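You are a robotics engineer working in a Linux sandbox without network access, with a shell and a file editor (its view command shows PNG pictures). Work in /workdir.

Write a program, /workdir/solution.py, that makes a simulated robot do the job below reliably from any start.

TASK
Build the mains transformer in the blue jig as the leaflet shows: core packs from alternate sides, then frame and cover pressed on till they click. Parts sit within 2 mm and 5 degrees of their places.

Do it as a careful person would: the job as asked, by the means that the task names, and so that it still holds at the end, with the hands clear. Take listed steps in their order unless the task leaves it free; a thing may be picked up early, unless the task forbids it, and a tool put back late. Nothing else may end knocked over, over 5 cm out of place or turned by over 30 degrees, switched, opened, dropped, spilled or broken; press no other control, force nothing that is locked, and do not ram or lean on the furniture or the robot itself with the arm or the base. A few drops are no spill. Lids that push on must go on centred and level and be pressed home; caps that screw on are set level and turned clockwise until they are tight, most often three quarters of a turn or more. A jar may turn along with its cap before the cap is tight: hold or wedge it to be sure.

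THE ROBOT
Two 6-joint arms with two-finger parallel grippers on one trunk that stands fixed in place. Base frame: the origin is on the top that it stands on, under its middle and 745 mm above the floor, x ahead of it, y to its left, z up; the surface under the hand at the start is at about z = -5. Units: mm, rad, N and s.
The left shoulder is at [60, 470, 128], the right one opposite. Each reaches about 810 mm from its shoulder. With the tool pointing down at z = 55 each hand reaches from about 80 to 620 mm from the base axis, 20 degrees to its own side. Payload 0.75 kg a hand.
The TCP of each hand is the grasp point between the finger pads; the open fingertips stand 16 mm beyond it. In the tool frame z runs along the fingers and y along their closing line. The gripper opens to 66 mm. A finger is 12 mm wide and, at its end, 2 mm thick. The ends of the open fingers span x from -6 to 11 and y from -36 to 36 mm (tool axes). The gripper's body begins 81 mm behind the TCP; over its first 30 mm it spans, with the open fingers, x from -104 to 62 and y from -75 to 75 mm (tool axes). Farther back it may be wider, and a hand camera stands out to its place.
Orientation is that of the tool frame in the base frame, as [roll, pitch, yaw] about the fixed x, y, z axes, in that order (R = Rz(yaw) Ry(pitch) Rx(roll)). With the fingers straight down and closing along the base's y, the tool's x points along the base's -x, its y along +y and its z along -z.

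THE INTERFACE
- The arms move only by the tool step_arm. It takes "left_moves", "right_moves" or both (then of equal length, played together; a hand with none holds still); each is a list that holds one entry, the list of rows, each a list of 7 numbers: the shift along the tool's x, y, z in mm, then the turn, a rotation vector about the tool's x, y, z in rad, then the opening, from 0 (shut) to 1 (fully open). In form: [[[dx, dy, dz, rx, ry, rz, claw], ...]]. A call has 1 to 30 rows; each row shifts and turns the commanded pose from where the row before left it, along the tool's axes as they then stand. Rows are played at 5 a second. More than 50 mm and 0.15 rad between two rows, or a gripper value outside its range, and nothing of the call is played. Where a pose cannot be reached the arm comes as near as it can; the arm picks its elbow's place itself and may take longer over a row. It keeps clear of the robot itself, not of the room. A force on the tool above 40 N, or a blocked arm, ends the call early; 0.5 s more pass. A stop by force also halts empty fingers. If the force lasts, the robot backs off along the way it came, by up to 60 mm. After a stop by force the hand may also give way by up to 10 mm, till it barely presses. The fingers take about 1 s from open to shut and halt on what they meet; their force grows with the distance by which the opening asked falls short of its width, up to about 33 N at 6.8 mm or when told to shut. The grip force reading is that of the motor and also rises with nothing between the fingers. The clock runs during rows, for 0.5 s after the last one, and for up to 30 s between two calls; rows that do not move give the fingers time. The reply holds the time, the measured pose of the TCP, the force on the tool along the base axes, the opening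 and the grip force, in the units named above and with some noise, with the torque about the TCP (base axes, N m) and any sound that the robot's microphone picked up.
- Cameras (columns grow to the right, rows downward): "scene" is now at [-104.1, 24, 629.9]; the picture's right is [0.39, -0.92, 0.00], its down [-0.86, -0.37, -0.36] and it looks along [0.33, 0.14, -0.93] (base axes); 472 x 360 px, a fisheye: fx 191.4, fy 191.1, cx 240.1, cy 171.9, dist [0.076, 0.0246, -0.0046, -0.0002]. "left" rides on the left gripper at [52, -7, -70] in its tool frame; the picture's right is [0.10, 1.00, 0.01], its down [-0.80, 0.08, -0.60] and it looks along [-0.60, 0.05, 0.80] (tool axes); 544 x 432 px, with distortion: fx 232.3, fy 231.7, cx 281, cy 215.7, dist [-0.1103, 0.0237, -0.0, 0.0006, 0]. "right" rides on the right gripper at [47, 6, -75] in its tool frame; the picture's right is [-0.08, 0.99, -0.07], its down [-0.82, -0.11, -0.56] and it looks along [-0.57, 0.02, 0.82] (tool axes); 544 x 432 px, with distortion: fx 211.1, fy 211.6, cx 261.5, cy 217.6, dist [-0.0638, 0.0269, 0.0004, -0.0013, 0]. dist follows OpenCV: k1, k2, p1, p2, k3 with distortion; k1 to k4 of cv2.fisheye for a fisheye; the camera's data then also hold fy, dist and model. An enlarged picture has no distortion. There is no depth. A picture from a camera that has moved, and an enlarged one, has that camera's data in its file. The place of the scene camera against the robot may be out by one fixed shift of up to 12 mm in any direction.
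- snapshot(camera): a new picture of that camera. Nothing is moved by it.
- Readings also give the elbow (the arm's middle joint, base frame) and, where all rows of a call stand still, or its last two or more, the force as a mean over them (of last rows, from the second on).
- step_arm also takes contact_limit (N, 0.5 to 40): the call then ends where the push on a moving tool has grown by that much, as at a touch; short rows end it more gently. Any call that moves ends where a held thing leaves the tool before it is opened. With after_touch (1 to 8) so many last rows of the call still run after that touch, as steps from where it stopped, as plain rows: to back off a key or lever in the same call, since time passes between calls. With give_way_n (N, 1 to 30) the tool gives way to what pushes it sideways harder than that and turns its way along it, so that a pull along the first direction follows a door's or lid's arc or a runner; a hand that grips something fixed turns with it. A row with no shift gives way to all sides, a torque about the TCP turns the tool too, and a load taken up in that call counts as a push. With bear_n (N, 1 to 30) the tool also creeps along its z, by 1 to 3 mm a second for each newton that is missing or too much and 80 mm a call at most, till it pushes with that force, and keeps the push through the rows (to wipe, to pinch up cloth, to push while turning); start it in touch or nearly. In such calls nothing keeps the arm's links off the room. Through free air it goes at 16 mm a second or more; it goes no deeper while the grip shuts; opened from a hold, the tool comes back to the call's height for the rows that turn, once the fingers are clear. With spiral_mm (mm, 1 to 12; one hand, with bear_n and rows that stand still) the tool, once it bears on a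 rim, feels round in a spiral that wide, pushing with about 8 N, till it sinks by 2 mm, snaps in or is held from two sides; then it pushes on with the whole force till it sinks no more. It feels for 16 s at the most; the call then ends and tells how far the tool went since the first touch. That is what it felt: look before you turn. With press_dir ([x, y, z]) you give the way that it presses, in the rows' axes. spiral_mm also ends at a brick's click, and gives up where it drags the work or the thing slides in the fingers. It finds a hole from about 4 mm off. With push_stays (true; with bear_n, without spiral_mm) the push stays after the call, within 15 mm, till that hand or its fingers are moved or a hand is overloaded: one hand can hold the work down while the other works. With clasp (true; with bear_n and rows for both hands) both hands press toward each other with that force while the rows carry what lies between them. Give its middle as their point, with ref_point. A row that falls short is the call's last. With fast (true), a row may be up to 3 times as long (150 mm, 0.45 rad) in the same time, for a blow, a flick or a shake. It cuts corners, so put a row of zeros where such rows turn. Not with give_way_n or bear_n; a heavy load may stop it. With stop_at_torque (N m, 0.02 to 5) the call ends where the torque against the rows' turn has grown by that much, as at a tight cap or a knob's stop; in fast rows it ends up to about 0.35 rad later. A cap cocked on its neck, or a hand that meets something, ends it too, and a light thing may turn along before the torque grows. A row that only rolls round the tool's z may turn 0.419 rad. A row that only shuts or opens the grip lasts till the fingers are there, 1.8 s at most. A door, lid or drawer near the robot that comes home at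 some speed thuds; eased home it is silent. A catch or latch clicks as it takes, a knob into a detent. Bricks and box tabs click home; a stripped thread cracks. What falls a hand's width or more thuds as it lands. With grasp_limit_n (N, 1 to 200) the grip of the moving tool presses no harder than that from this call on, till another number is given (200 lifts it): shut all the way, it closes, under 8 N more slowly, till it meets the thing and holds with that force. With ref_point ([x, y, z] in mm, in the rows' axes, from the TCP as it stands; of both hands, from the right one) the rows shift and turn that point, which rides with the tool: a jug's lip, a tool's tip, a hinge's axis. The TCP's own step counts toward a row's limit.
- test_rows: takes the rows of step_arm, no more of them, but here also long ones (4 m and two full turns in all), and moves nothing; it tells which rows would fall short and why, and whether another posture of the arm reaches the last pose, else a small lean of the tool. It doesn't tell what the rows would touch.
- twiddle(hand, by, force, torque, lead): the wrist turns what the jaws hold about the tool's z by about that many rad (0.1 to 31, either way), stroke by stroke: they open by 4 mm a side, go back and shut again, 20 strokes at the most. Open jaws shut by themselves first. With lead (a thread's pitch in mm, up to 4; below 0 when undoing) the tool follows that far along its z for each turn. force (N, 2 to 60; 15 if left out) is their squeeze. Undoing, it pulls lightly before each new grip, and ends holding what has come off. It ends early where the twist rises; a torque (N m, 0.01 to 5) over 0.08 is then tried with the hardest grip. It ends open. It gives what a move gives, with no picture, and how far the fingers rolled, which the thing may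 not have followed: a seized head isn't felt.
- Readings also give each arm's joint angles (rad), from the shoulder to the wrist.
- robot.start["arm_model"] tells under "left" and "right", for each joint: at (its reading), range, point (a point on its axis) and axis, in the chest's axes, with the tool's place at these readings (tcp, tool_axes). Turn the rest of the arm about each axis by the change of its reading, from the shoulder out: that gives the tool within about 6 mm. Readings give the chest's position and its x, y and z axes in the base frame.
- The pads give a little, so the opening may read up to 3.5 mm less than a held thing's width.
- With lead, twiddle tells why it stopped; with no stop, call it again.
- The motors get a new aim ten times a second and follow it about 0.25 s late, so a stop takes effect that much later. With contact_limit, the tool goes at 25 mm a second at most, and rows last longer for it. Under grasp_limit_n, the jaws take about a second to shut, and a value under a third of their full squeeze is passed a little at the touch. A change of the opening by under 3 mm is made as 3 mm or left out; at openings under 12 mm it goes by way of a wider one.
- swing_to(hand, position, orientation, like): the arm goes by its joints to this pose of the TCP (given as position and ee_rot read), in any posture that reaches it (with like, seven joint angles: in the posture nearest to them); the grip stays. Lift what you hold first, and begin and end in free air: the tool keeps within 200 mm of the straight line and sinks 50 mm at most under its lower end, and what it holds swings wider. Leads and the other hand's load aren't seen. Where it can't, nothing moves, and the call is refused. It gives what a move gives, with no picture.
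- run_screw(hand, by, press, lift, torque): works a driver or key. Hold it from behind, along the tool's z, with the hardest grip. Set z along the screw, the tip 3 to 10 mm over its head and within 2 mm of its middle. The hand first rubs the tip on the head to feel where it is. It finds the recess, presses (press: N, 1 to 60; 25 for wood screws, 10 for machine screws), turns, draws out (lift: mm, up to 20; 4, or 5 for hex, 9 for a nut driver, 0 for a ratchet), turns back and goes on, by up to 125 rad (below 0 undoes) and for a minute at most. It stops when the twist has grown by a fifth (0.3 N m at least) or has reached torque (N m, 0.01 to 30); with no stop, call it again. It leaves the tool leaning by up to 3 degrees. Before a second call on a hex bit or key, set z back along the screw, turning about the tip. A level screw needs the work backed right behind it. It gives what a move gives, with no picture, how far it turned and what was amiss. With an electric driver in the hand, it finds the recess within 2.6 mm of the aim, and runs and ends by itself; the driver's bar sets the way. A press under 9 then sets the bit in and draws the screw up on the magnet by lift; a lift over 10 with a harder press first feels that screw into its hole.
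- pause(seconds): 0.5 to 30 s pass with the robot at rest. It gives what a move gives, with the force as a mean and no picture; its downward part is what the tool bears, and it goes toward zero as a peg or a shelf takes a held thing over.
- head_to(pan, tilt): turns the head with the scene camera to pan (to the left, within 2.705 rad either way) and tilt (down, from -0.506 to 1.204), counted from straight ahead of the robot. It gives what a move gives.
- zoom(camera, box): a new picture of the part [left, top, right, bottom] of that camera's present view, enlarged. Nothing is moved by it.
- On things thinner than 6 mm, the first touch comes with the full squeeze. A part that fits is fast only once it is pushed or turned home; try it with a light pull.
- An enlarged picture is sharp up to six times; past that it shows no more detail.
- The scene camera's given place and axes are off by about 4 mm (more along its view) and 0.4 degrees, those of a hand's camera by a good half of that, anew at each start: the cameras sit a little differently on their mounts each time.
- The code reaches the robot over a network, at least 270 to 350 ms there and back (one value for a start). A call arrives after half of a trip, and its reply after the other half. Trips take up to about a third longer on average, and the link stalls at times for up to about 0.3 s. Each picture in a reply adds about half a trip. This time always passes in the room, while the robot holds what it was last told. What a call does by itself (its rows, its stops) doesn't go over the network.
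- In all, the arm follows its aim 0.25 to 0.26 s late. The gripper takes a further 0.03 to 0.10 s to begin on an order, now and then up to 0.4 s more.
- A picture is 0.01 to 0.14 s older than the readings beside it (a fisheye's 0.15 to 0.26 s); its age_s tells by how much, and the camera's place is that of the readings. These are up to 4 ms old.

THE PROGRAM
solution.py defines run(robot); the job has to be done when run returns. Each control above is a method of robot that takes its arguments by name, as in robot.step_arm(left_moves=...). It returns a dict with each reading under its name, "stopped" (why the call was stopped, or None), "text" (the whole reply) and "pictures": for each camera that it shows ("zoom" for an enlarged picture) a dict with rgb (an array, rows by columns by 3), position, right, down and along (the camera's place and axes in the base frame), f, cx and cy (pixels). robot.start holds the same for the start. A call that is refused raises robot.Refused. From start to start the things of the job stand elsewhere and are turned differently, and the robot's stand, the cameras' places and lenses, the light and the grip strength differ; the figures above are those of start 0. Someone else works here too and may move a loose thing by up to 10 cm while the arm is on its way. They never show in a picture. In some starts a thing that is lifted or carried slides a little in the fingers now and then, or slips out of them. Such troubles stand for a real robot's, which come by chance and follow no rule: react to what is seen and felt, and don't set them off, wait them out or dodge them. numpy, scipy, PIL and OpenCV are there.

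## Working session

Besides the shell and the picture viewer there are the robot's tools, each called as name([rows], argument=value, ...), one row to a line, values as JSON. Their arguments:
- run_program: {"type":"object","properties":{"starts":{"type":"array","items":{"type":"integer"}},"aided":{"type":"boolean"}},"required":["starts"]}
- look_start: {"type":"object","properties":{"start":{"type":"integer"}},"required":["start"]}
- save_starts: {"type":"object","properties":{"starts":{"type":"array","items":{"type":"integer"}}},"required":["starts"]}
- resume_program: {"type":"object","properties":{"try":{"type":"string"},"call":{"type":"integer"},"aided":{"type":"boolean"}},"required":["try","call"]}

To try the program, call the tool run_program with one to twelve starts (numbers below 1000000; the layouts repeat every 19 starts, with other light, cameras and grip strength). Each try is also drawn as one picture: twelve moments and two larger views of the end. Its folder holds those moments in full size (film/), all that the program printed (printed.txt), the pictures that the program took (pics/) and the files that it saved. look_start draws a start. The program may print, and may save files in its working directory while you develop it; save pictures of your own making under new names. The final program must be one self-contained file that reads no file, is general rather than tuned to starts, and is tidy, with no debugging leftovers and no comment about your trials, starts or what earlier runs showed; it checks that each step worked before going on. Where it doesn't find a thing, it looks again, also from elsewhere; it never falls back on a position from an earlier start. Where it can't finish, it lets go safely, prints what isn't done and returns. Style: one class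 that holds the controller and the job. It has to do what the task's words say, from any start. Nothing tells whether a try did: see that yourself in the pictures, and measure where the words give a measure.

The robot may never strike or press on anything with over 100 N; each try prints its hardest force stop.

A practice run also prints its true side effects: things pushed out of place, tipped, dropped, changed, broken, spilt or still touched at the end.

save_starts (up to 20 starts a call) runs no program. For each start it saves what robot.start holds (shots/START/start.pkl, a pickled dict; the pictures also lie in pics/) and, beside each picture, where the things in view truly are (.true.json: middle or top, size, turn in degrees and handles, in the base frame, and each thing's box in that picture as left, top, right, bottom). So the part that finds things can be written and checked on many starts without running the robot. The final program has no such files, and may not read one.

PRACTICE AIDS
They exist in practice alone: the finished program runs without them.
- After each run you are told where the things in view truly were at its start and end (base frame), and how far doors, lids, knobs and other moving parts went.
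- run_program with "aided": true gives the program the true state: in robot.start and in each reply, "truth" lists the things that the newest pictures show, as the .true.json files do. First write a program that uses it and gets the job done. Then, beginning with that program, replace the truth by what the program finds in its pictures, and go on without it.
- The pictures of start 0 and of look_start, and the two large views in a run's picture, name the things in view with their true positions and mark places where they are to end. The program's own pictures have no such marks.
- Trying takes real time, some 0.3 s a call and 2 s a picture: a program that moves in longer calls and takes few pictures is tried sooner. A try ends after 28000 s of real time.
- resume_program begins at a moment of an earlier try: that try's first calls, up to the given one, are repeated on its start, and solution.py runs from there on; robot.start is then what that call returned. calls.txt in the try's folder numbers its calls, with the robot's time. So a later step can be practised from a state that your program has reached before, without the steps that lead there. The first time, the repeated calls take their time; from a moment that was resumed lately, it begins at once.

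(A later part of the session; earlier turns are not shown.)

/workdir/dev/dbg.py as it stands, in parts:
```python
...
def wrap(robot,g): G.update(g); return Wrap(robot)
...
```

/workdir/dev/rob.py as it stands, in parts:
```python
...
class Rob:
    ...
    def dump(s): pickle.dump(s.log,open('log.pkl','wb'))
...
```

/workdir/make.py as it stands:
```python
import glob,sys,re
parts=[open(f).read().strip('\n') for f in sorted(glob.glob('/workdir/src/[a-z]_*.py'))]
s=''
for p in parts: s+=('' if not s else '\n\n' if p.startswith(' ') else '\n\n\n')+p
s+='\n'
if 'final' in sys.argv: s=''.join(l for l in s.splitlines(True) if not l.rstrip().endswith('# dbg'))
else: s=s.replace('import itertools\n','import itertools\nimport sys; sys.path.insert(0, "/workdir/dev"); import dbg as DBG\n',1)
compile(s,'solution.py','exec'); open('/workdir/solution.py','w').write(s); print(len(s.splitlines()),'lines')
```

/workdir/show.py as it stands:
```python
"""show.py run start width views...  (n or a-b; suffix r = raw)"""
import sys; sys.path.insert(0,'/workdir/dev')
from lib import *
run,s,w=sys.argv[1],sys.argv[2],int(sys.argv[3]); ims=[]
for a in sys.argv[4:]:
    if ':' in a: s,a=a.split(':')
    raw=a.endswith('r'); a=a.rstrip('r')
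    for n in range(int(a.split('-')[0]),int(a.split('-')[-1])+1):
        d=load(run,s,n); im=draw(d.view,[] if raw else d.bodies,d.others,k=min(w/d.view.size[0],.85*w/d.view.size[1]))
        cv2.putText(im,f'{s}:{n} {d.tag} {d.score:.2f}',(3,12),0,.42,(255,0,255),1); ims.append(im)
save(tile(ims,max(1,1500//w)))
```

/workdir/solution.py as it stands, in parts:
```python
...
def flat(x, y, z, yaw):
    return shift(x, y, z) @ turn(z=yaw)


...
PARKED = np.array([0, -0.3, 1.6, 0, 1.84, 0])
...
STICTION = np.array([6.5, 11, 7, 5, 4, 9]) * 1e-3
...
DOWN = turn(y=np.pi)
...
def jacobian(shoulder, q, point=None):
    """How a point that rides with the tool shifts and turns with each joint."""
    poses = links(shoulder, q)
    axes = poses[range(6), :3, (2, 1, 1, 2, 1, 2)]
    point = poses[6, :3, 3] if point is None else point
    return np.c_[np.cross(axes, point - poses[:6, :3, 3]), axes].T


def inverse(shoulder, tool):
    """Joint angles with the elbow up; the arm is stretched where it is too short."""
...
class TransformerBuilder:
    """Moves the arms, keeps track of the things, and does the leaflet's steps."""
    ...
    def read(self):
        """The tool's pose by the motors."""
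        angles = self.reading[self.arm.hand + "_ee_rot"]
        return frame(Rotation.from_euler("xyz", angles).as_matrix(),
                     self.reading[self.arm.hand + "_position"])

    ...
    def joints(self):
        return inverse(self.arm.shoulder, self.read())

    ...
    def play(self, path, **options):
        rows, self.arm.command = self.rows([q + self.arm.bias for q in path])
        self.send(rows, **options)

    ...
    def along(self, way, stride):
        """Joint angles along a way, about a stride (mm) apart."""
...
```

run_program(starts=[3,5], aided=true)

```text
start 3: the program crashed; ended at 1090 s after 473 calls; force stops 1, the hardest at 41 N; side effects: ei e0 is still touched; ei frame is still touched; picture: runs/021_start3/film.png
truly, at the start (base frame, mm): mains coil middle [218.0, 234.0, 22.0], turned 140.0 degrees; e-shaped core pack middle [504.0, 217.0, 11.0], turned 141.0 degrees; straight core pack middle [38.0, -212.0, 10.0], turned 41.0 degrees; e-shaped core pack middle [438.0, 271.0, 11.0], turned 141.0 degrees; straight core pack middle [93.0, -284.0, 10.0], turned -149.0 degrees; e-shaped core pack middle [453.0, 161.0, 11.0], turned 79.0 degrees; straight core pack middle [81.0, -175.0, 10.0], turned 41.0 degrees; e-shaped core pack middle [382.0, 202.0, 11.0], turned 52.0 degrees; straight core pack middle [137.0, -239.0, 10.0], turned 41.0 degrees; clamp frame middle [321.0, 301.0, 12.0], turned -83.0 degrees; terminal cover middle [493.0, 319.0, 1.0], turned 55.0 degrees; long pack rest middle [444.0, 208.0, 0.0], turned 141.0 degrees; short pack rest middle [88.0, -226.0, 0.0], turned -49.0 degrees
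truly, at the end (base frame, mm): mains coil middle [185.0, 24.0, 45.0], turned 58.0 degrees; e-shaped core pack middle [189.0, 30.0, 54.0], turned -124.0 degrees; straight core pack middle [195.0, 42.0, 29.0], turned -121.0 degrees; e-shaped core pack middle [182.0, 19.0, 45.0], turned 60.0 degrees; straight core pack middle [176.0, 7.0, 37.0], turned -121.0 degrees; e-shaped core pack middle [182.0, 19.0, 29.0], turned 59.0 degrees; straight core pack middle [194.0, 40.0, 45.0], turned -122.0 degrees; e-shaped core pack middle [188.0, 29.0, 37.0], turned -121.0 degrees; straight core pack middle [177.0, 6.0, 54.0], turned 59.0 degrees; clamp frame middle [187.0, 19.0, 73.0], turned -120.0 degrees; terminal cover middle [493.0, 319.0, 1.0], turned 55.0 degrees; short pack rest middle [88.0, -226.0, 0.0], turned -49.0 degrees; long pack rest middle [444.0, 208.0, 0.0], turned 141.0 degrees; leaflet middle [-148.0, 114.0, 131.0], turned 59.0 degrees
Traceback (most recent call last):
  File "solution.py", line 1492, in run
    TransformerBuilder(robot).build()
    ~~~~~~~~~~~~~~~~~~~~~~~~~~~~~~~^^
  File "solution.py", line 1486, in build
    self.put(step)
    ~~~~~~~~^^^^^^
  File "solution.py", line 1456, in put
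    self.push(self.aim(place), force)
    ~~~~~~~~~^^^^^^^^^^^^^^^^^^^^^^^^
  File "solution.py", line 1426, in push
    self.play([q + lean + STICTION * shake * (1 - k / count) * (-1) ** k
    ~~~~~~~~~^^^^^^^^^^^^^^^^^^^^^^^^^^^^^^^^^^^^^^^^^^^^^^^^^^^^^^^^^^^
  File "solution.py", line 864, in play
    self.send(rows, **options)
    ~~~~~~~~~^^^^^^^^^^^^^^^^^
  File "solution.py", line 860, in send
    raise RuntimeError(reply["stopped"] or "a pose was out of reach")
RuntimeError: stopped in row 3 (left hand): the force on the tool passed its limit at 41 N (the readings are from after the stop); the commanded pose is now the measured one

start 5: the program crashed; ended at 1076 s after 469 calls; force stops 1, the hardest at 50 N; side effects: ei i2 is still touched; ei frame is still touched; picture: runs/021_start5/film.png
truly, at the start (base frame, mm): mains coil middle [448.0, 331.0, 19.0], turned 3.0 degrees; e-shaped core pack middle [72.0, -297.0, 9.0], turned -71.0 degrees; straight core pack middle [248.0, 176.0, 9.0], turned 175.0 degrees; e-shaped core pack middle [151.0, -282.0, 9.0], turned 109.0 degrees; straight core pack middle [246.0, 254.0, 9.0], turned -105.0 degrees; e-shaped core pack middle [43.0, -235.0, 9.0], turned 22.0 degrees; straight core pack middle [192.0, 181.0, 9.0], turned 82.0 degrees; e-shaped core pack middle [126.0, -202.0, 9.0], turned 22.0 degrees; straight core pack middle [199.0, 265.0, 9.0], turned 175.0 degrees; clamp frame middle [221.0, -79.0, 9.0], turned -140.0 degrees; terminal cover middle [116.0, 130.0, -1.0], turned -104.0 degrees; short pack rest middle [223.0, 220.0, -2.0], turned 85.0 degrees; long pack rest middle [100.0, -262.0, -2.0], turned 22.0 degrees
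truly, at the end (base frame, mm): mains coil middle [142.0, -1.0, 41.0], turned -125.0 degrees; e-shaped core pack middle [145.0, 3.0, 50.0], turned -125.0 degrees; straight core pack middle [132.0, -16.0, 33.0], turned -124.0 degrees; e-shaped core pack middle [139.0, -5.0, 25.0], turned 56.0 degrees; e-shaped core pack middle [138.0, -7.0, 41.0], turned 54.0 degrees; straight core pack middle [129.0, -17.0, 50.0], turned 53.0 degrees; e-shaped core pack middle [145.0, 4.0, 33.0], turned -124.0 degrees; clamp frame middle [143.0, 4.0, 63.0], turned 56.0 degrees; terminal cover middle [116.0, 130.0, -1.0], turned -104.0 degrees; short pack rest middle [224.0, 220.0, -2.0], turned 85.0 degrees; long pack rest middle [100.0, -262.0, -2.0], turned 22.0 degrees; leaflet middle [-145.0, 92.0, 123.0], turned 53.0 degrees
Traceback (most recent call last):
  File "solution.py", line 1492, in run
    TransformerBuilder(robot).build()
    ~~~~~~~~~~~~~~~~~~~~~~~~~~~~~~~^^
  File "solution.py", line 1486, in build
    self.put(step)
    ~~~~~~~~^^^^^^
  File "solution.py", line 1456, in put
    self.push(self.aim(place), force)
    ~~~~~~~~~^^^^^^^^^^^^^^^^^^^^^^^^
  File "solution.py", line 1426, in push
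    self.play([q + lean + STICTION * shake * (1 - k / count) * (-1) ** k
    ~~~~~~~~~^^^^^^^^^^^^^^^^^^^^^^^^^^^^^^^^^^^^^^^^^^^^^^^^^^^^^^^^^^^
  File "solution.py", line 864, in play
    self.send(rows, **options)
    ~~~~~~~~~^^^^^^^^^^^^^^^^^
  File "solution.py", line 860, in send
    raise RuntimeError(reply["stopped"] or "a pose was out of reach")
RuntimeError: stopped in row 2 (right hand): the force on the tool passed its limit at 50 N (the readings are from after the stop); the commanded pose is now the measured one
```

```bash
cd /workdir; grep "RESULT\|closed" runs/021_start3/log.txt; grep -A200 "CHECKPOINT frame" runs/021_start3/log.txt | grep -v "match jig"; echo; grep "RESULT" runs/021_start5/log.txt; tail -8 runs/021_start5/log.txt
```

```text
[74] closed 26.500 27.277 30.500 [-1.3   0.51  0.23]
[98] RESULT 0 coil [ 0.47 -0.12 -0.24 -0.4  -0.34  0.01]
[114] closed 55.400 56.224 30.100 [ 0.08  0.52 -0.3 ]
[141] RESULT 1 E pack [-0.17 -0.48  0.22 -0.    0.05  0.03]
[158] closed 55.200 56.233 29.700 [-0.35  0.07 -0.32]
[183] RESULT 2 I pack [-1.17 -0.12 -0.05 -0.29  0.02 -0.13]
[202] closed 55.400 56.214 30.000 [0.74 0.42 0.48]
[226] RESULT 3 E pack [-0.49  1.33  0.16  0.44  0.77  0.12]
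[244] closed 55.200 56.187 30.300 [ 0.82 -0.88  0.57]
[268] RESULT 4 I pack [-0.22 -0.93  0.07  0.08  0.38  0.22]
[286] closed 55.400 56.187 29.500 [-0.19 -0.17  0.21]
[313] RESULT 5 E pack [-2.15  0.54  0.26 -0.05  0.55 -0.26]
[331] closed 55.200 56.188 29.400 [-0.42 -0.38 -0.68]
[356] RESULT 6 I pack [-0.25  0.   -0.01 -0.06  0.   -0.29]
[372] closed 55.400 56.185 30.000 [ 0.64  1.12 -0.28]
[397] RESULT 7 E pack [-2.5   0.52  0.16 -0.35 -1.08  0.34]
[411] closed 55.200 56.189 30.200 [-0.26 -0.51 -0.64]
[435] RESULT 8 I pack [-1.25 -1.67 -0.16  0.07  0.59 -0.04]
[454] closed 54.300 52.022 29.700 [-0.46 -0.95 -0.2 ]
[435] CHECKPOINT frame robot time 994.700 real 676.093
[435] plan 0.240 left [316.68 303.56  -6.2 ] [-0. -1. -0.] 20
[440] V125 match frame 0.965 [-0.73 -0.63 -2.61  0.06 -0.02  0.24]
[443] V126 match frame 0.663 [-0.02 -0.19  0.69  0.14  0.18  0.09]
[453] grasp miss [-0.29 -1.07 -0.2 ]
[454] closed 54.300 52.022 29.700 [-0.46 -0.95 -0.2 ]
[456] V127 match frame 0.512 [-0.42 -0.28  0.57 -0.74 -0.24 -0.17]
[456] CHECKPOINT held robot time 1043.800 real 702.736
[459] V129 match frame 0.811 [ 0.45  0.02  0.25 -0.09 -0.4   0.11]
[464] V131 match frame 0.706 [0.11 0.05 0.12 0.04 0.07 0.03]
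[464] entry [ 1.36 -0.98 -1.26 -0.34 -0.42  0.14]
[465] entry [ 0.18 -0.09 -1.19 -0.1  -0.13  0.03]
[466] entry [ 0.73  0.72 -0.66  0.07 -0.31 -0.07]
[467] entry [-0.21 -1.03 -1.01 -0.21 -0.02 -0.03]
[468] entry [ 0.4   0.68 -0.57  0.31 -0.14 -0.07]
[469] entry [ 0.3  -0.12 -0.58  0.08 -0.14 -0.13]
[470] down [-5.24 -6.32 24.09 -1.96  1.74  0.09] [-2.6, 5.7, 14.9]
[471] pushed 1.500 [-5.19 -6.89 19.82 -2.07  1.58  0.07] [-0.4, 0.5, 19.2]
[472] pushed 5 [-5.33 -6.65 16.16 -1.66  1.35 -0.04] [-1.5, 4.1, 24.9]
[473] TXT step_arm ['stopped in row 3 (left hand): the force on the tool passed its limit at 41 N (the readings are from after the stop); the commanded pose is now the measured one']

[101] RESULT 0 coil [-0.31 -0.01 -0.02 -0.44 -0.16  0.03]
[142] RESULT 1 E pack [-0.53 -0.51  0.07  0.15  0.09 -0.01]
[186] RESULT 2 I pack [-2.46 -1.58  0.13 -0.18  0.23  0.16]
[228] RESULT 3 E pack [0.86 1.07 0.02 0.42 0.24 0.18]
[269] RESULT 4 I pack [-0.53 -0.98 -0.02 -0.15  0.11 -0.08]
[309] RESULT 5 E pack [-1.95  0.44  0.3  -0.01  0.6   0.14]
[348] RESULT 6 I pack [-0.86 -0.27  0.32  0.07  2.5  -0.03]
[389] RESULT 7 E pack [-1.12  0.88  0.19  0.35 -0.18  0.12]
[431] RESULT 8 I pack [-0.93  0.19  1.73 -0.01 -0.44  0.04]
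[461] entry [-2.15 -0.47 -2.36 -0.32  0.43  0.05]
[462] entry [-2.05 -0.91 -2.37 -0.21  0.44  0.05]
[463] entry [ 1.7   1.14  1.58  0.22 -0.18  0.05]
[465] down [ 6.16  3.22 26.56  1.4  -2.31 -0.14] [-0.3, -5.6, 17.8]
[466] pushed 1.500 [ 7.09  4.47 22.26  1.4  -2.25  0.03] [-1.5, -2.4, 18.1]
[467] pushed 5 [ 6.46  4.67 15.69  1.32 -1.62  0.15] [-1.3, -2.5, 24.3]
[468] pushed 10 [ 4.45  3.71  7.05  0.87 -0.67 -0.13] [-0.1, -0.3, 35.4]
[469] TXT step_arm ['stopped in row 2 (right hand): the force on the tool passed its limit at 50 N (the readings are from after the stop); the commanded pose is now the measured one']
```

```bash
cd /workdir && awk '/CHECKPOINT coil/,/RESULT 2/' runs/021_start3/log.txt | grep -v "TRUE\|CHECK" | sed 's/  */ /g'
```

```text
[59] plan 0.356 left [215.55 238.84 -6.45] [-0. 1. -0.] 34
[62] V24 match coil 0.804 [-1.31 -2.63 -0.58 0.1 -0.36 1.38]
[65] V25 match coil 0.901 [ 0.19 0.1 -0.34 0.03 -0.44 0.08]
[73] grasp miss [-0.59 0.66 0.19]
[74] closed 26.500 27.277 30.500 [-1.3 0.51 0.23]
[76] V26 match coil 0.856 [ 0.9 0.91 0.43 0.49 -0.44 0.13]
[78] V27 match jig 0.937 [ 0.06 -0.54 0.18 -0.13 -0.35 -0.01]
[79] V28 match coil 0.849 [ 0.21 -0.11 -0.15 0.18 -0.26 0.08]
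[83] V29 match jig 0.934 [-0.09 0.07 0.21 -0.12 -0.35 -0.02]
[84] V30 match coil 0.818 [-0.04 0.09 0.11 -0.02 0.05 0.04]
[84] entry [ 2.34 0.47 -2.8 0.28 -0.53 -0.04]
[85] entry [ 1.18 2.29 -3.24 0.52 -0.42 -0.21]
[86] entry [ 0.59 0.24 -1.72 0.17 -0.36 -0.15]
[87] entry [-1.08 -0.32 -1.18 0.01 0.16 -0.1 ]
[88] entry [ 0.68 -0.03 -0.24 0.1 -0.18 0.19]
[89] entry [-1.05 -0.77 -0.38 0.01 0.16 -0.16]
[91] down [-1.08 -0.84 7.69 -0.39 0.46 0.03] [-1.1, 2.5, 3.2]
[92] pushed 1.500 [ 0.22 0.24 -0.27 0.13 -0.11 0.01] [0.8, -2.3, 2.3]
[93] V31 match jig 0.934 [-0.12 -0.01 -0.1 -0.1 -0.27 -0.01]
[94] V32 match coil 0.827 [ 0. 0.03 0. 0.07 -0.11 -0.11]
[94] seen [ 0.26 0.2 -0.19 0.12 -0.22 -0.09]
[97] V33 match jig 0.933 [-0.08 0.08 -0.17 -0.08 -0.22 0.02]
[98] V34 match coil 0.897 [ 0.38 0.01 -0.04 -0.17 -0.5 0.09]
[98] RESULT 0 coil [ 0.47 -0.12 -0.24 -0.4 -0.34 0.01]
[98] plan 0.000 left [451.42 163.41 7.12] [-1. 0. -0.] 96
[102] V35 match E pack 0.828 [-3.08 0.4 -1.31 -0.37 -0.17 -0.1 ]
[102] V36 match E pack 0.863 [-3.3 0.67 -0.98 0.25 -0.29 -0.33]
[102] V37 match E pack 0.812 [-3.44 0.71 -1.43 0.18 0.13 -0.31]
[105] V38 match E pack 0.907 [-0.3 -0.81 0.85 0.04 0.38 -0.03]
[113] grasp miss [ 0.4 -0.64 -0.49]
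[114] closed 55.400 56.224 30.100 [ 0.08 0.52 -0.3 ]
[116] V39 match E pack 0.852 [-0.22 -0.3 0.57 -0.27 0.09 -0.01]
[119] V40 match jig 0.850 [0.11 0. 0.13 0.05 0.18 0.01]
[120] V41 match E pack 0.885 [-0.03 0.04 -0.26 0.15 0.08 0.2 ]
[124] V42 match jig 0.865 [-0.03 -0.35 -0.1 0.28 0.01 -0.06]
[125] V43 match E pack 0.915 [-0.07 -0.09 -0.09 0.05 0.22 0. ]
[125] entry [ 0.97 -0.85 -1.41 -0.14 -0.08 0.19]
[126] entry [ 0.91 -0.91 -0.3 -0.13 -0.14 -0.09]
[127] entry [-0.73 -0.27 1.39 -0.04 -0.14 0.15]
[128] entry [-2.13 -0.24 1.36 -0.15 0.15 0.03]
[129] entry [ 0.36 1.58 -2.19 0.1 -0.25 -0.27]
[130] entry [ 0.14 0.22 -2.11 -0.01 -0.02 -0.22]
[132] slide [-24.35 -0.09 0.19 0.12 -0.02 -0.01] [1.1, -6.7, -0.5]
[133] slide [-12.12 -0.61 0.4 0.18 -0.01 -0.16] [1.1, -4.5, -2.6]
[134] slide [-0.74 -0.65 0.61 -0.14 -0.06 0.1 ] [2.0, -9.9, -2.1]
[134] down [-0.74 -0.65 0.61 -0.14 -0.06 0.1 ] [2.0, -9.9, -2.1]
[135] pushed 1.500 [-0.67 -0.33 0.41 -0.01 -0.06 0.1 ] [0.0, -1.5, 0.5]
[136] V44 match jig 0.953 [-0.3 -0.02 -0.12 0.18 -0.03 -0.02]
[137] V45 match E pack 0.831 [ 0.02 0.11 -0.21 -0.08 -0.13 -0.01]
[137] seen [-0.62 -0.5 0.29 -0.18 -0.04 0.1 ]
[140] V46 match jig 0.919 [-0.22 -0.08 0.26 0.16 -0.09 -0.03]
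[141] V47 match E pack 0.870 [-0.13 0.05 -0.07 0.01 0.2 -0.07]
[141] RESULT 1 E pack [-0.17 -0.48 0.22 -0. 0.05 0.03]
[141] plan 0.598 right [ 33.92 -212.2 6.98] [-1. 0. -0.] 64
[146] V48 match I pack 0.919 [ 0.6 2.52 -2. -0.34 0.05 0.09]
[149] V49 match I pack 0.899 [-0.06 -0.01 0.69 0.04 -0.16 -0.04]
[157] grasp miss [ 0.24 -0.84 -0.44]
[158] closed 55.200 56.233 29.700 [-0.35 0.07 -0.32]
[160] V50 match I pack 0.946 [ 0.25 0.22 -0.38 0.04 0.04 -0.09]
[163] V51 match jig 0.961 [ 0.03 0.43 0.22 0.06 0.05 -0.05]
[164] V52 match I pack 0.814 [ 0.25 0.43 0.06 -0.23 0.04 -0.12]
[168] V53 match jig 0.945 [ 0.12 -0.11 0.1 0.05 0.02 -0.02]
[169] V54 match I pack 0.865 [-0.16 -0.28 0.03 0.08 0.05 0.09]
[169] entry [-0.03 -0.7 -1.13 -0.19 -0.15 0.49]
[170] entry [ 0.03 -1.1 -0.74 -0.07 -0.18 0.21]
[171] entry [ 0.61 -1.19 -4.83 -0.17 -0.11 0.11]
[172] entry [ 1.77 -0.21 -2.35 0.21 -0.54 0.15]
[173] entry [-0.18 -1.22 -1.33 -0.17 -0.13 -0.08]
[174] entry [-0.3 -0.64 1.52 -0.05 0.1 0.03]
[176] down [-0.95 -0.18 2.02 0.11 0.39 -0.04] [-0.3, 1.4, -0.9]
[177] pushed 1.500 [-0.14 -0.36 -0.93 -0.01 0.17 0.01] [0.9, 8.1, 6.2]
[178] V55 match jig 0.949 [-0.53 -0.03 -0.05 -0.03 0.05 -0.03]
[179] V56 match I pack 0.916 [-0.15 -0.26 0.26 -0.34 0.23 -0.11]
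[179] seen [-0.06 -0.09 -0.61 -0.05 -0.24 -0.1 ]
[182] V57 match jig 0.947 [ 0.15 -0.02 -0.09 -0.02 -0.01 -0.03]
[183] V58 match I pack 0.976 [ 0.2 0.63 0.55 0.35 0.07 -0.04]
[183] RESULT 2 I pack [-1.17 -0.12 -0.05 -0.29 0.02 -0.13]
```

```bash
cd /workdir && python show.py 21 3 500 124 125 126 127 129r 131r; cat > dev/mv.py <<'E'
import sys,glob,numpy as np
np.set_printoptions(precision=1,suppress=True,linewidth=170)
for f in sorted(glob.glob(f'/workdir/runs/{int(sys.argv[1]):03d}_*/moves.txt')):
    L=[l.split() for l in open(f)]
    for h in('left','right'):
      for tag in sorted({l[1] for l in L}):
        A=np.array([l[4:] for l in L if l[1]==tag and l[2]==h],float)
        if len(A)<5: continue
        q,q0,r,b,e=[A[:,6*k:6*k+6] for k in range(5)]; d=(r-q)*1e3; mad=lambda x:1.48*np.median(np.abs(x-np.median(x,0)),0)
        print(f.split('/')[-2],h[0],tag,len(A),'err',mad(d),'r-cmd',np.median(d-b*1e3,0),mad(d-b*1e3),'xyz',mad(e[:,:3]),'lag',np.median(d*np.sign(q-q0),0) if tag!='shake' else '')
E
python dev/mv.py 21
```

```text
021_start3 l glide 49 err [2.1 5.9 6.1 4.4 5.3 5.6] r-cmd [ 0.8 -0.4  4.2  1.1 -1.   0.9] [1.5 5.  4.1 9.  4.3 7.7] xyz [1.8 1.8 1.7] lag [-0.2 -3.8 -2.9 -2.1 -0.8 -2.2]
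021_start3 l shake 76 err [1.6 2.4 4.  4.6 3.8 5.1] r-cmd [ 0.4  1.1  5.   2.4 -1.9 -0.1] [1.8 3.4 3.7 6.7 3.  6.1] xyz [1.  1.1 1.6] lag 
021_start3 r glide 28 err [1.7 7.5 3.8 3.9 4.7 6.1] r-cmd [  0.2   6.9   1.8 -19.9   0.6   8.9] [2.9 7.  3.7 5.3 4.1 6.8] xyz [0.9 1.1 2.2] lag [ 0.2 -1.  -1.9  0.  -2.6  0.6]
021_start3 r shake 52 err [1.6 4.6 5.  2.7 3.  3.8] r-cmd [  1.1  13.    1.5 -18.2  -0.7   6.3] [2.3 8.  4.  4.4 4.4 4.6] xyz [1.2 0.7 2. ] lag 
021_start5 l glide 35 err [ 1.2 11.   5.6  1.8  3.   1.5] r-cmd [ 2.1  8.1  1.1 14.4  2.9 -4.4] [1.8 6.7 5.5 3.3 2.2 2.7] xyz [0.9 1.1 4.4] lag [ 0.  -3.9 -2.4  0.  -1.4  0.2]
021_start5 l shake 69 err [0.9 6.1 2.7 2.5 3.6 1.6] r-cmd [ 2.1 14.4  1.7 14.2  1.9 -3.6] [ 1.3 12.1  2.8  2.5  2.8  2.4] xyz [0.7 0.9 2.7] lag 
021_start5 r glide 42 err [1.5 7.9 4.1 2.8 3.7 3. ] r-cmd [ 0.1 -4.6  7.1 -8.3 -5.2  3.2] [1.6 6.4 3.8 3.2 4.8 5.3] xyz [0.9 1.8 2.4] lag [ 0.  -4.9 -3.3  0.  -0.7 -0.3]
021_start5 r shake 54 err [1.4 4.  1.8 2.5 2.6 2.9] r-cmd [ 1.3  0.9  6.8 -9.2 -4.7  3.9] [1.8 6.5 1.7 2.1 3.3 2.7] xyz [0.8 0.8 1.8] lag 
```

View /workdir/pics/m.png

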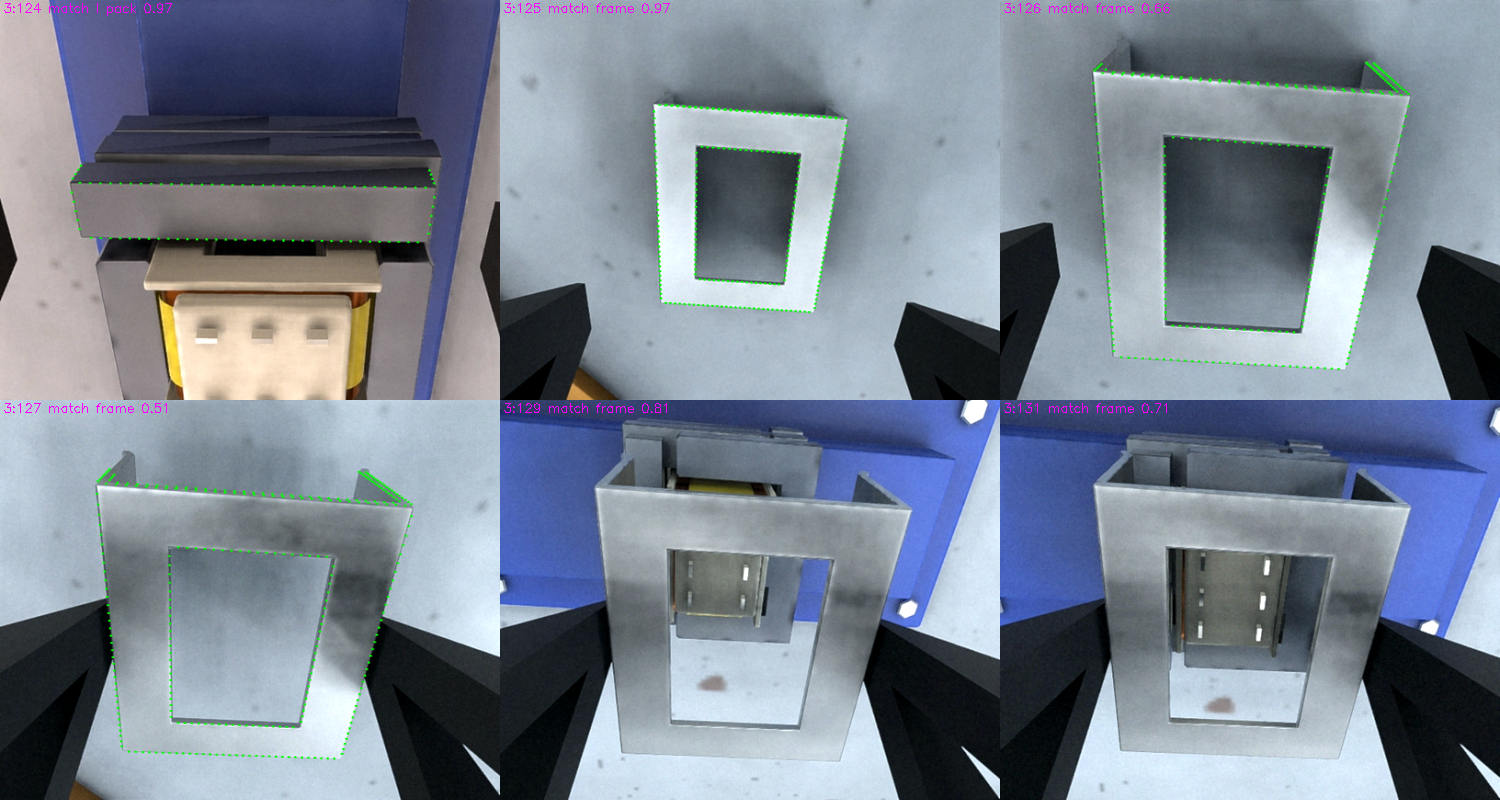

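```bash
cd /workdir && cat > exp.py <<'E'
"""exp.py file : solution.py = sources + experiment"""
import sys,subprocess
subprocess.run(['python','/workdir/make.py'])
open('/workdir/solution.py','a').write('\n\n'+open(sys.argv[1]).read())
E
cat > dev/x1.py <<'E'
def run(robot):
    import pickle
    robot=DBG.wrap(robot,globals()); b=TransformerBuilder(robot); out=[]; rng=np.random.default_rng(0)
    for b.arm in b.arms:
        q = b.joints(); b.play(b.along([q, np.r_[q[0], PARKED[1:5], q[5]], PARKED], 27))
    q0=inverse(b.arm.shoulder,flat(190,-40,110,1.0)@DOWN); b.play(b.along([PARKED,q0],27))
    S=STICTION
    P=dict(cur=[S*1.4*(1-.75*k/10)*(-1)**k for k in range(10)],
           s20=[S*2*(1-k/20)*(-1)**k for k in range(20)],
           slow=[S*1.8*(1-(k//2)/12)*(-1)**(k//2) for k in range(24)],
           side=[-S*3*(1-k/8) for k in range(8)],
           jump=[-S*3]*3,
           roll=[S*2*(1-k/12)*(-1)**k+np.eye(6)[5]*.02*(-1)**k for k in range(12)])
    for name,p in P.items():
        for k in range(16):
            q=q0+(k>=5)*rng.normal(size=6)*.003
            b.play([q+d for d in p]+[q]); out.append((name,k,q,inverse(b.arm.shoulder,b.arm.command),b.joints(),dict(b.reading,pictures=0)))
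        for nm,O in(('same',out[-16:-11]),('rand',out[-11:])):
            d=np.array([o[4]-o[3] for o in O]); print(name,nm,(d.mean(0)*1e3).round(),(d.std(0)*1e3).round(1),(d@jacobian(b.arm.shoulder,q0)[:3].T).std(0))
    pickle.dump(out,open('out.pkl','wb'))
E
python exp.py dev/x1.py
```

```text
1492 lines
```

run_program(starts=[3], aided=true)

```text
start 3: the program ran to its end; ended at 361 s after 99 calls; force stops 0; side effects: none; picture: runs/022_start3/film.png
truly, at the start (base frame, mm): mains coil middle [218.0, 234.0, 22.0], turned 140.0 degrees; e-shaped core pack middle [504.0, 217.0, 11.0], turned 141.0 degrees; straight core pack middle [38.0, -212.0, 10.0], turned 41.0 degrees; e-shaped core pack middle [438.0, 271.0, 11.0], turned 141.0 degrees; straight core pack middle [93.0, -284.0, 10.0], turned -149.0 degrees; e-shaped core pack middle [453.0, 161.0, 11.0], turned 79.0 degrees; straight core pack middle [81.0, -175.0, 10.0], turned 41.0 degrees; e-shaped core pack middle [382.0, 202.0, 11.0], turned 52.0 degrees; straight core pack middle [137.0, -239.0, 10.0], turned 41.0 degrees; clamp frame middle [321.0, 301.0, 12.0], turned -83.0 degrees; terminal cover middle [493.0, 319.0, 1.0], turned 55.0 degrees; long pack rest middle [444.0, 208.0, 0.0], turned 141.0 degrees; short pack rest middle [88.0, -226.0, 0.0], turned -49.0 degrees
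truly, at the end (base frame, mm): mains coil middle [218.0, 234.0, 22.0], turned 140.0 degrees; e-shaped core pack middle [504.0, 217.0, 11.0], turned 141.0 degrees; straight core pack middle [38.0, -212.0, 10.0], turned 41.0 degrees; e-shaped core pack middle [438.0, 271.0, 11.0], turned 141.0 degrees; straight core pack middle [93.0, -284.0, 10.0], turned -149.0 degrees; e-shaped core pack middle [453.0, 161.0, 11.0], turned 79.0 degrees; straight core pack middle [81.0, -175.0, 10.0], turned 41.0 degrees; e-shaped core pack middle [382.0, 202.0, 11.0], turned 52.0 degrees; straight core pack middle [137.0, -239.0, 10.0], turned 41.0 degrees; clamp frame middle [321.0, 301.0, 12.0], turned -83.0 degrees; terminal cover middle [493.0, 319.0, 1.0], turned 55.0 degrees; short pack rest middle [88.0, -226.0, 0.0], turned -49.0 degrees; leaflet middle [-148.0, 114.0, 131.0], turned 59.0 degrees; long pack rest middle [444.0, 208.0, 0.0], turned 141.0 degrees
cur same [  3.   7.   3. -14.  -1.   5.] [0.5 2.3 4.9 0.5 2.8 1.3] [0.25 0.99 1.52]
cur rand [  2.   9.   1. -15.  -0.   5.] [1.4 2.6 2.5 0.8 3.2 1.9] [0.57 0.91 1.38]
s20 same [  3.   8.   2. -15.  -0.   6.] [1.7 1.2 2.6 0.4 4.4 2.1] [0.9  0.52 0.99]
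s20 rand [  3.  10.   1. -16.   2.   6.] [1.8 2.4 4.1 1.2 2.9 2. ] [0.94 0.9  1.49]
slow same [  1.  10.   5. -16.   0.   5.] [0.7 3.8 5.5 0.8 4.2 2. ] [0.35 1.24 0.47]
slow rand [  2.  10.   1. -15.   3.   5.] [1.3 3.4 2.8 0.8 2.4 2.2] [0.6  0.85 1.46]
side same [ -3.  -2.  -4. -17.   1.  -0.] [1.4 2.1 4.  0.5 1.9 1.8] [0.47 0.82 0.61]
side rand [ -3.  -3.  -3. -17.  -1.   0.] [1.6 2.8 3.8 1.2 4.  2.8] [0.57 0.59 0.68]
jump same [ -2.  -2. -11. -19.   3.   1.] [3.4 2.2 3.1 0.5 2.8 4. ] [1.46 0.89 0.91]
jump rand [ -0.  -3.  -2. -17.  -3.   2.] [2.4 6.6 8.3 1.8 4.2 3.2] [1.34 1.39 1.05]
roll same [  3.  11.   2. -15.  -0.  -2.] [1.6 2.1 4.3 1.1 1.9 2.6] [0.74 1.25 0.45]
roll rand [  2.  11.   0. -16.   2.   0.] [1.5 3.  3.4 1.7 3.2 3. ] [0.54 1.17 1.6 ]
```

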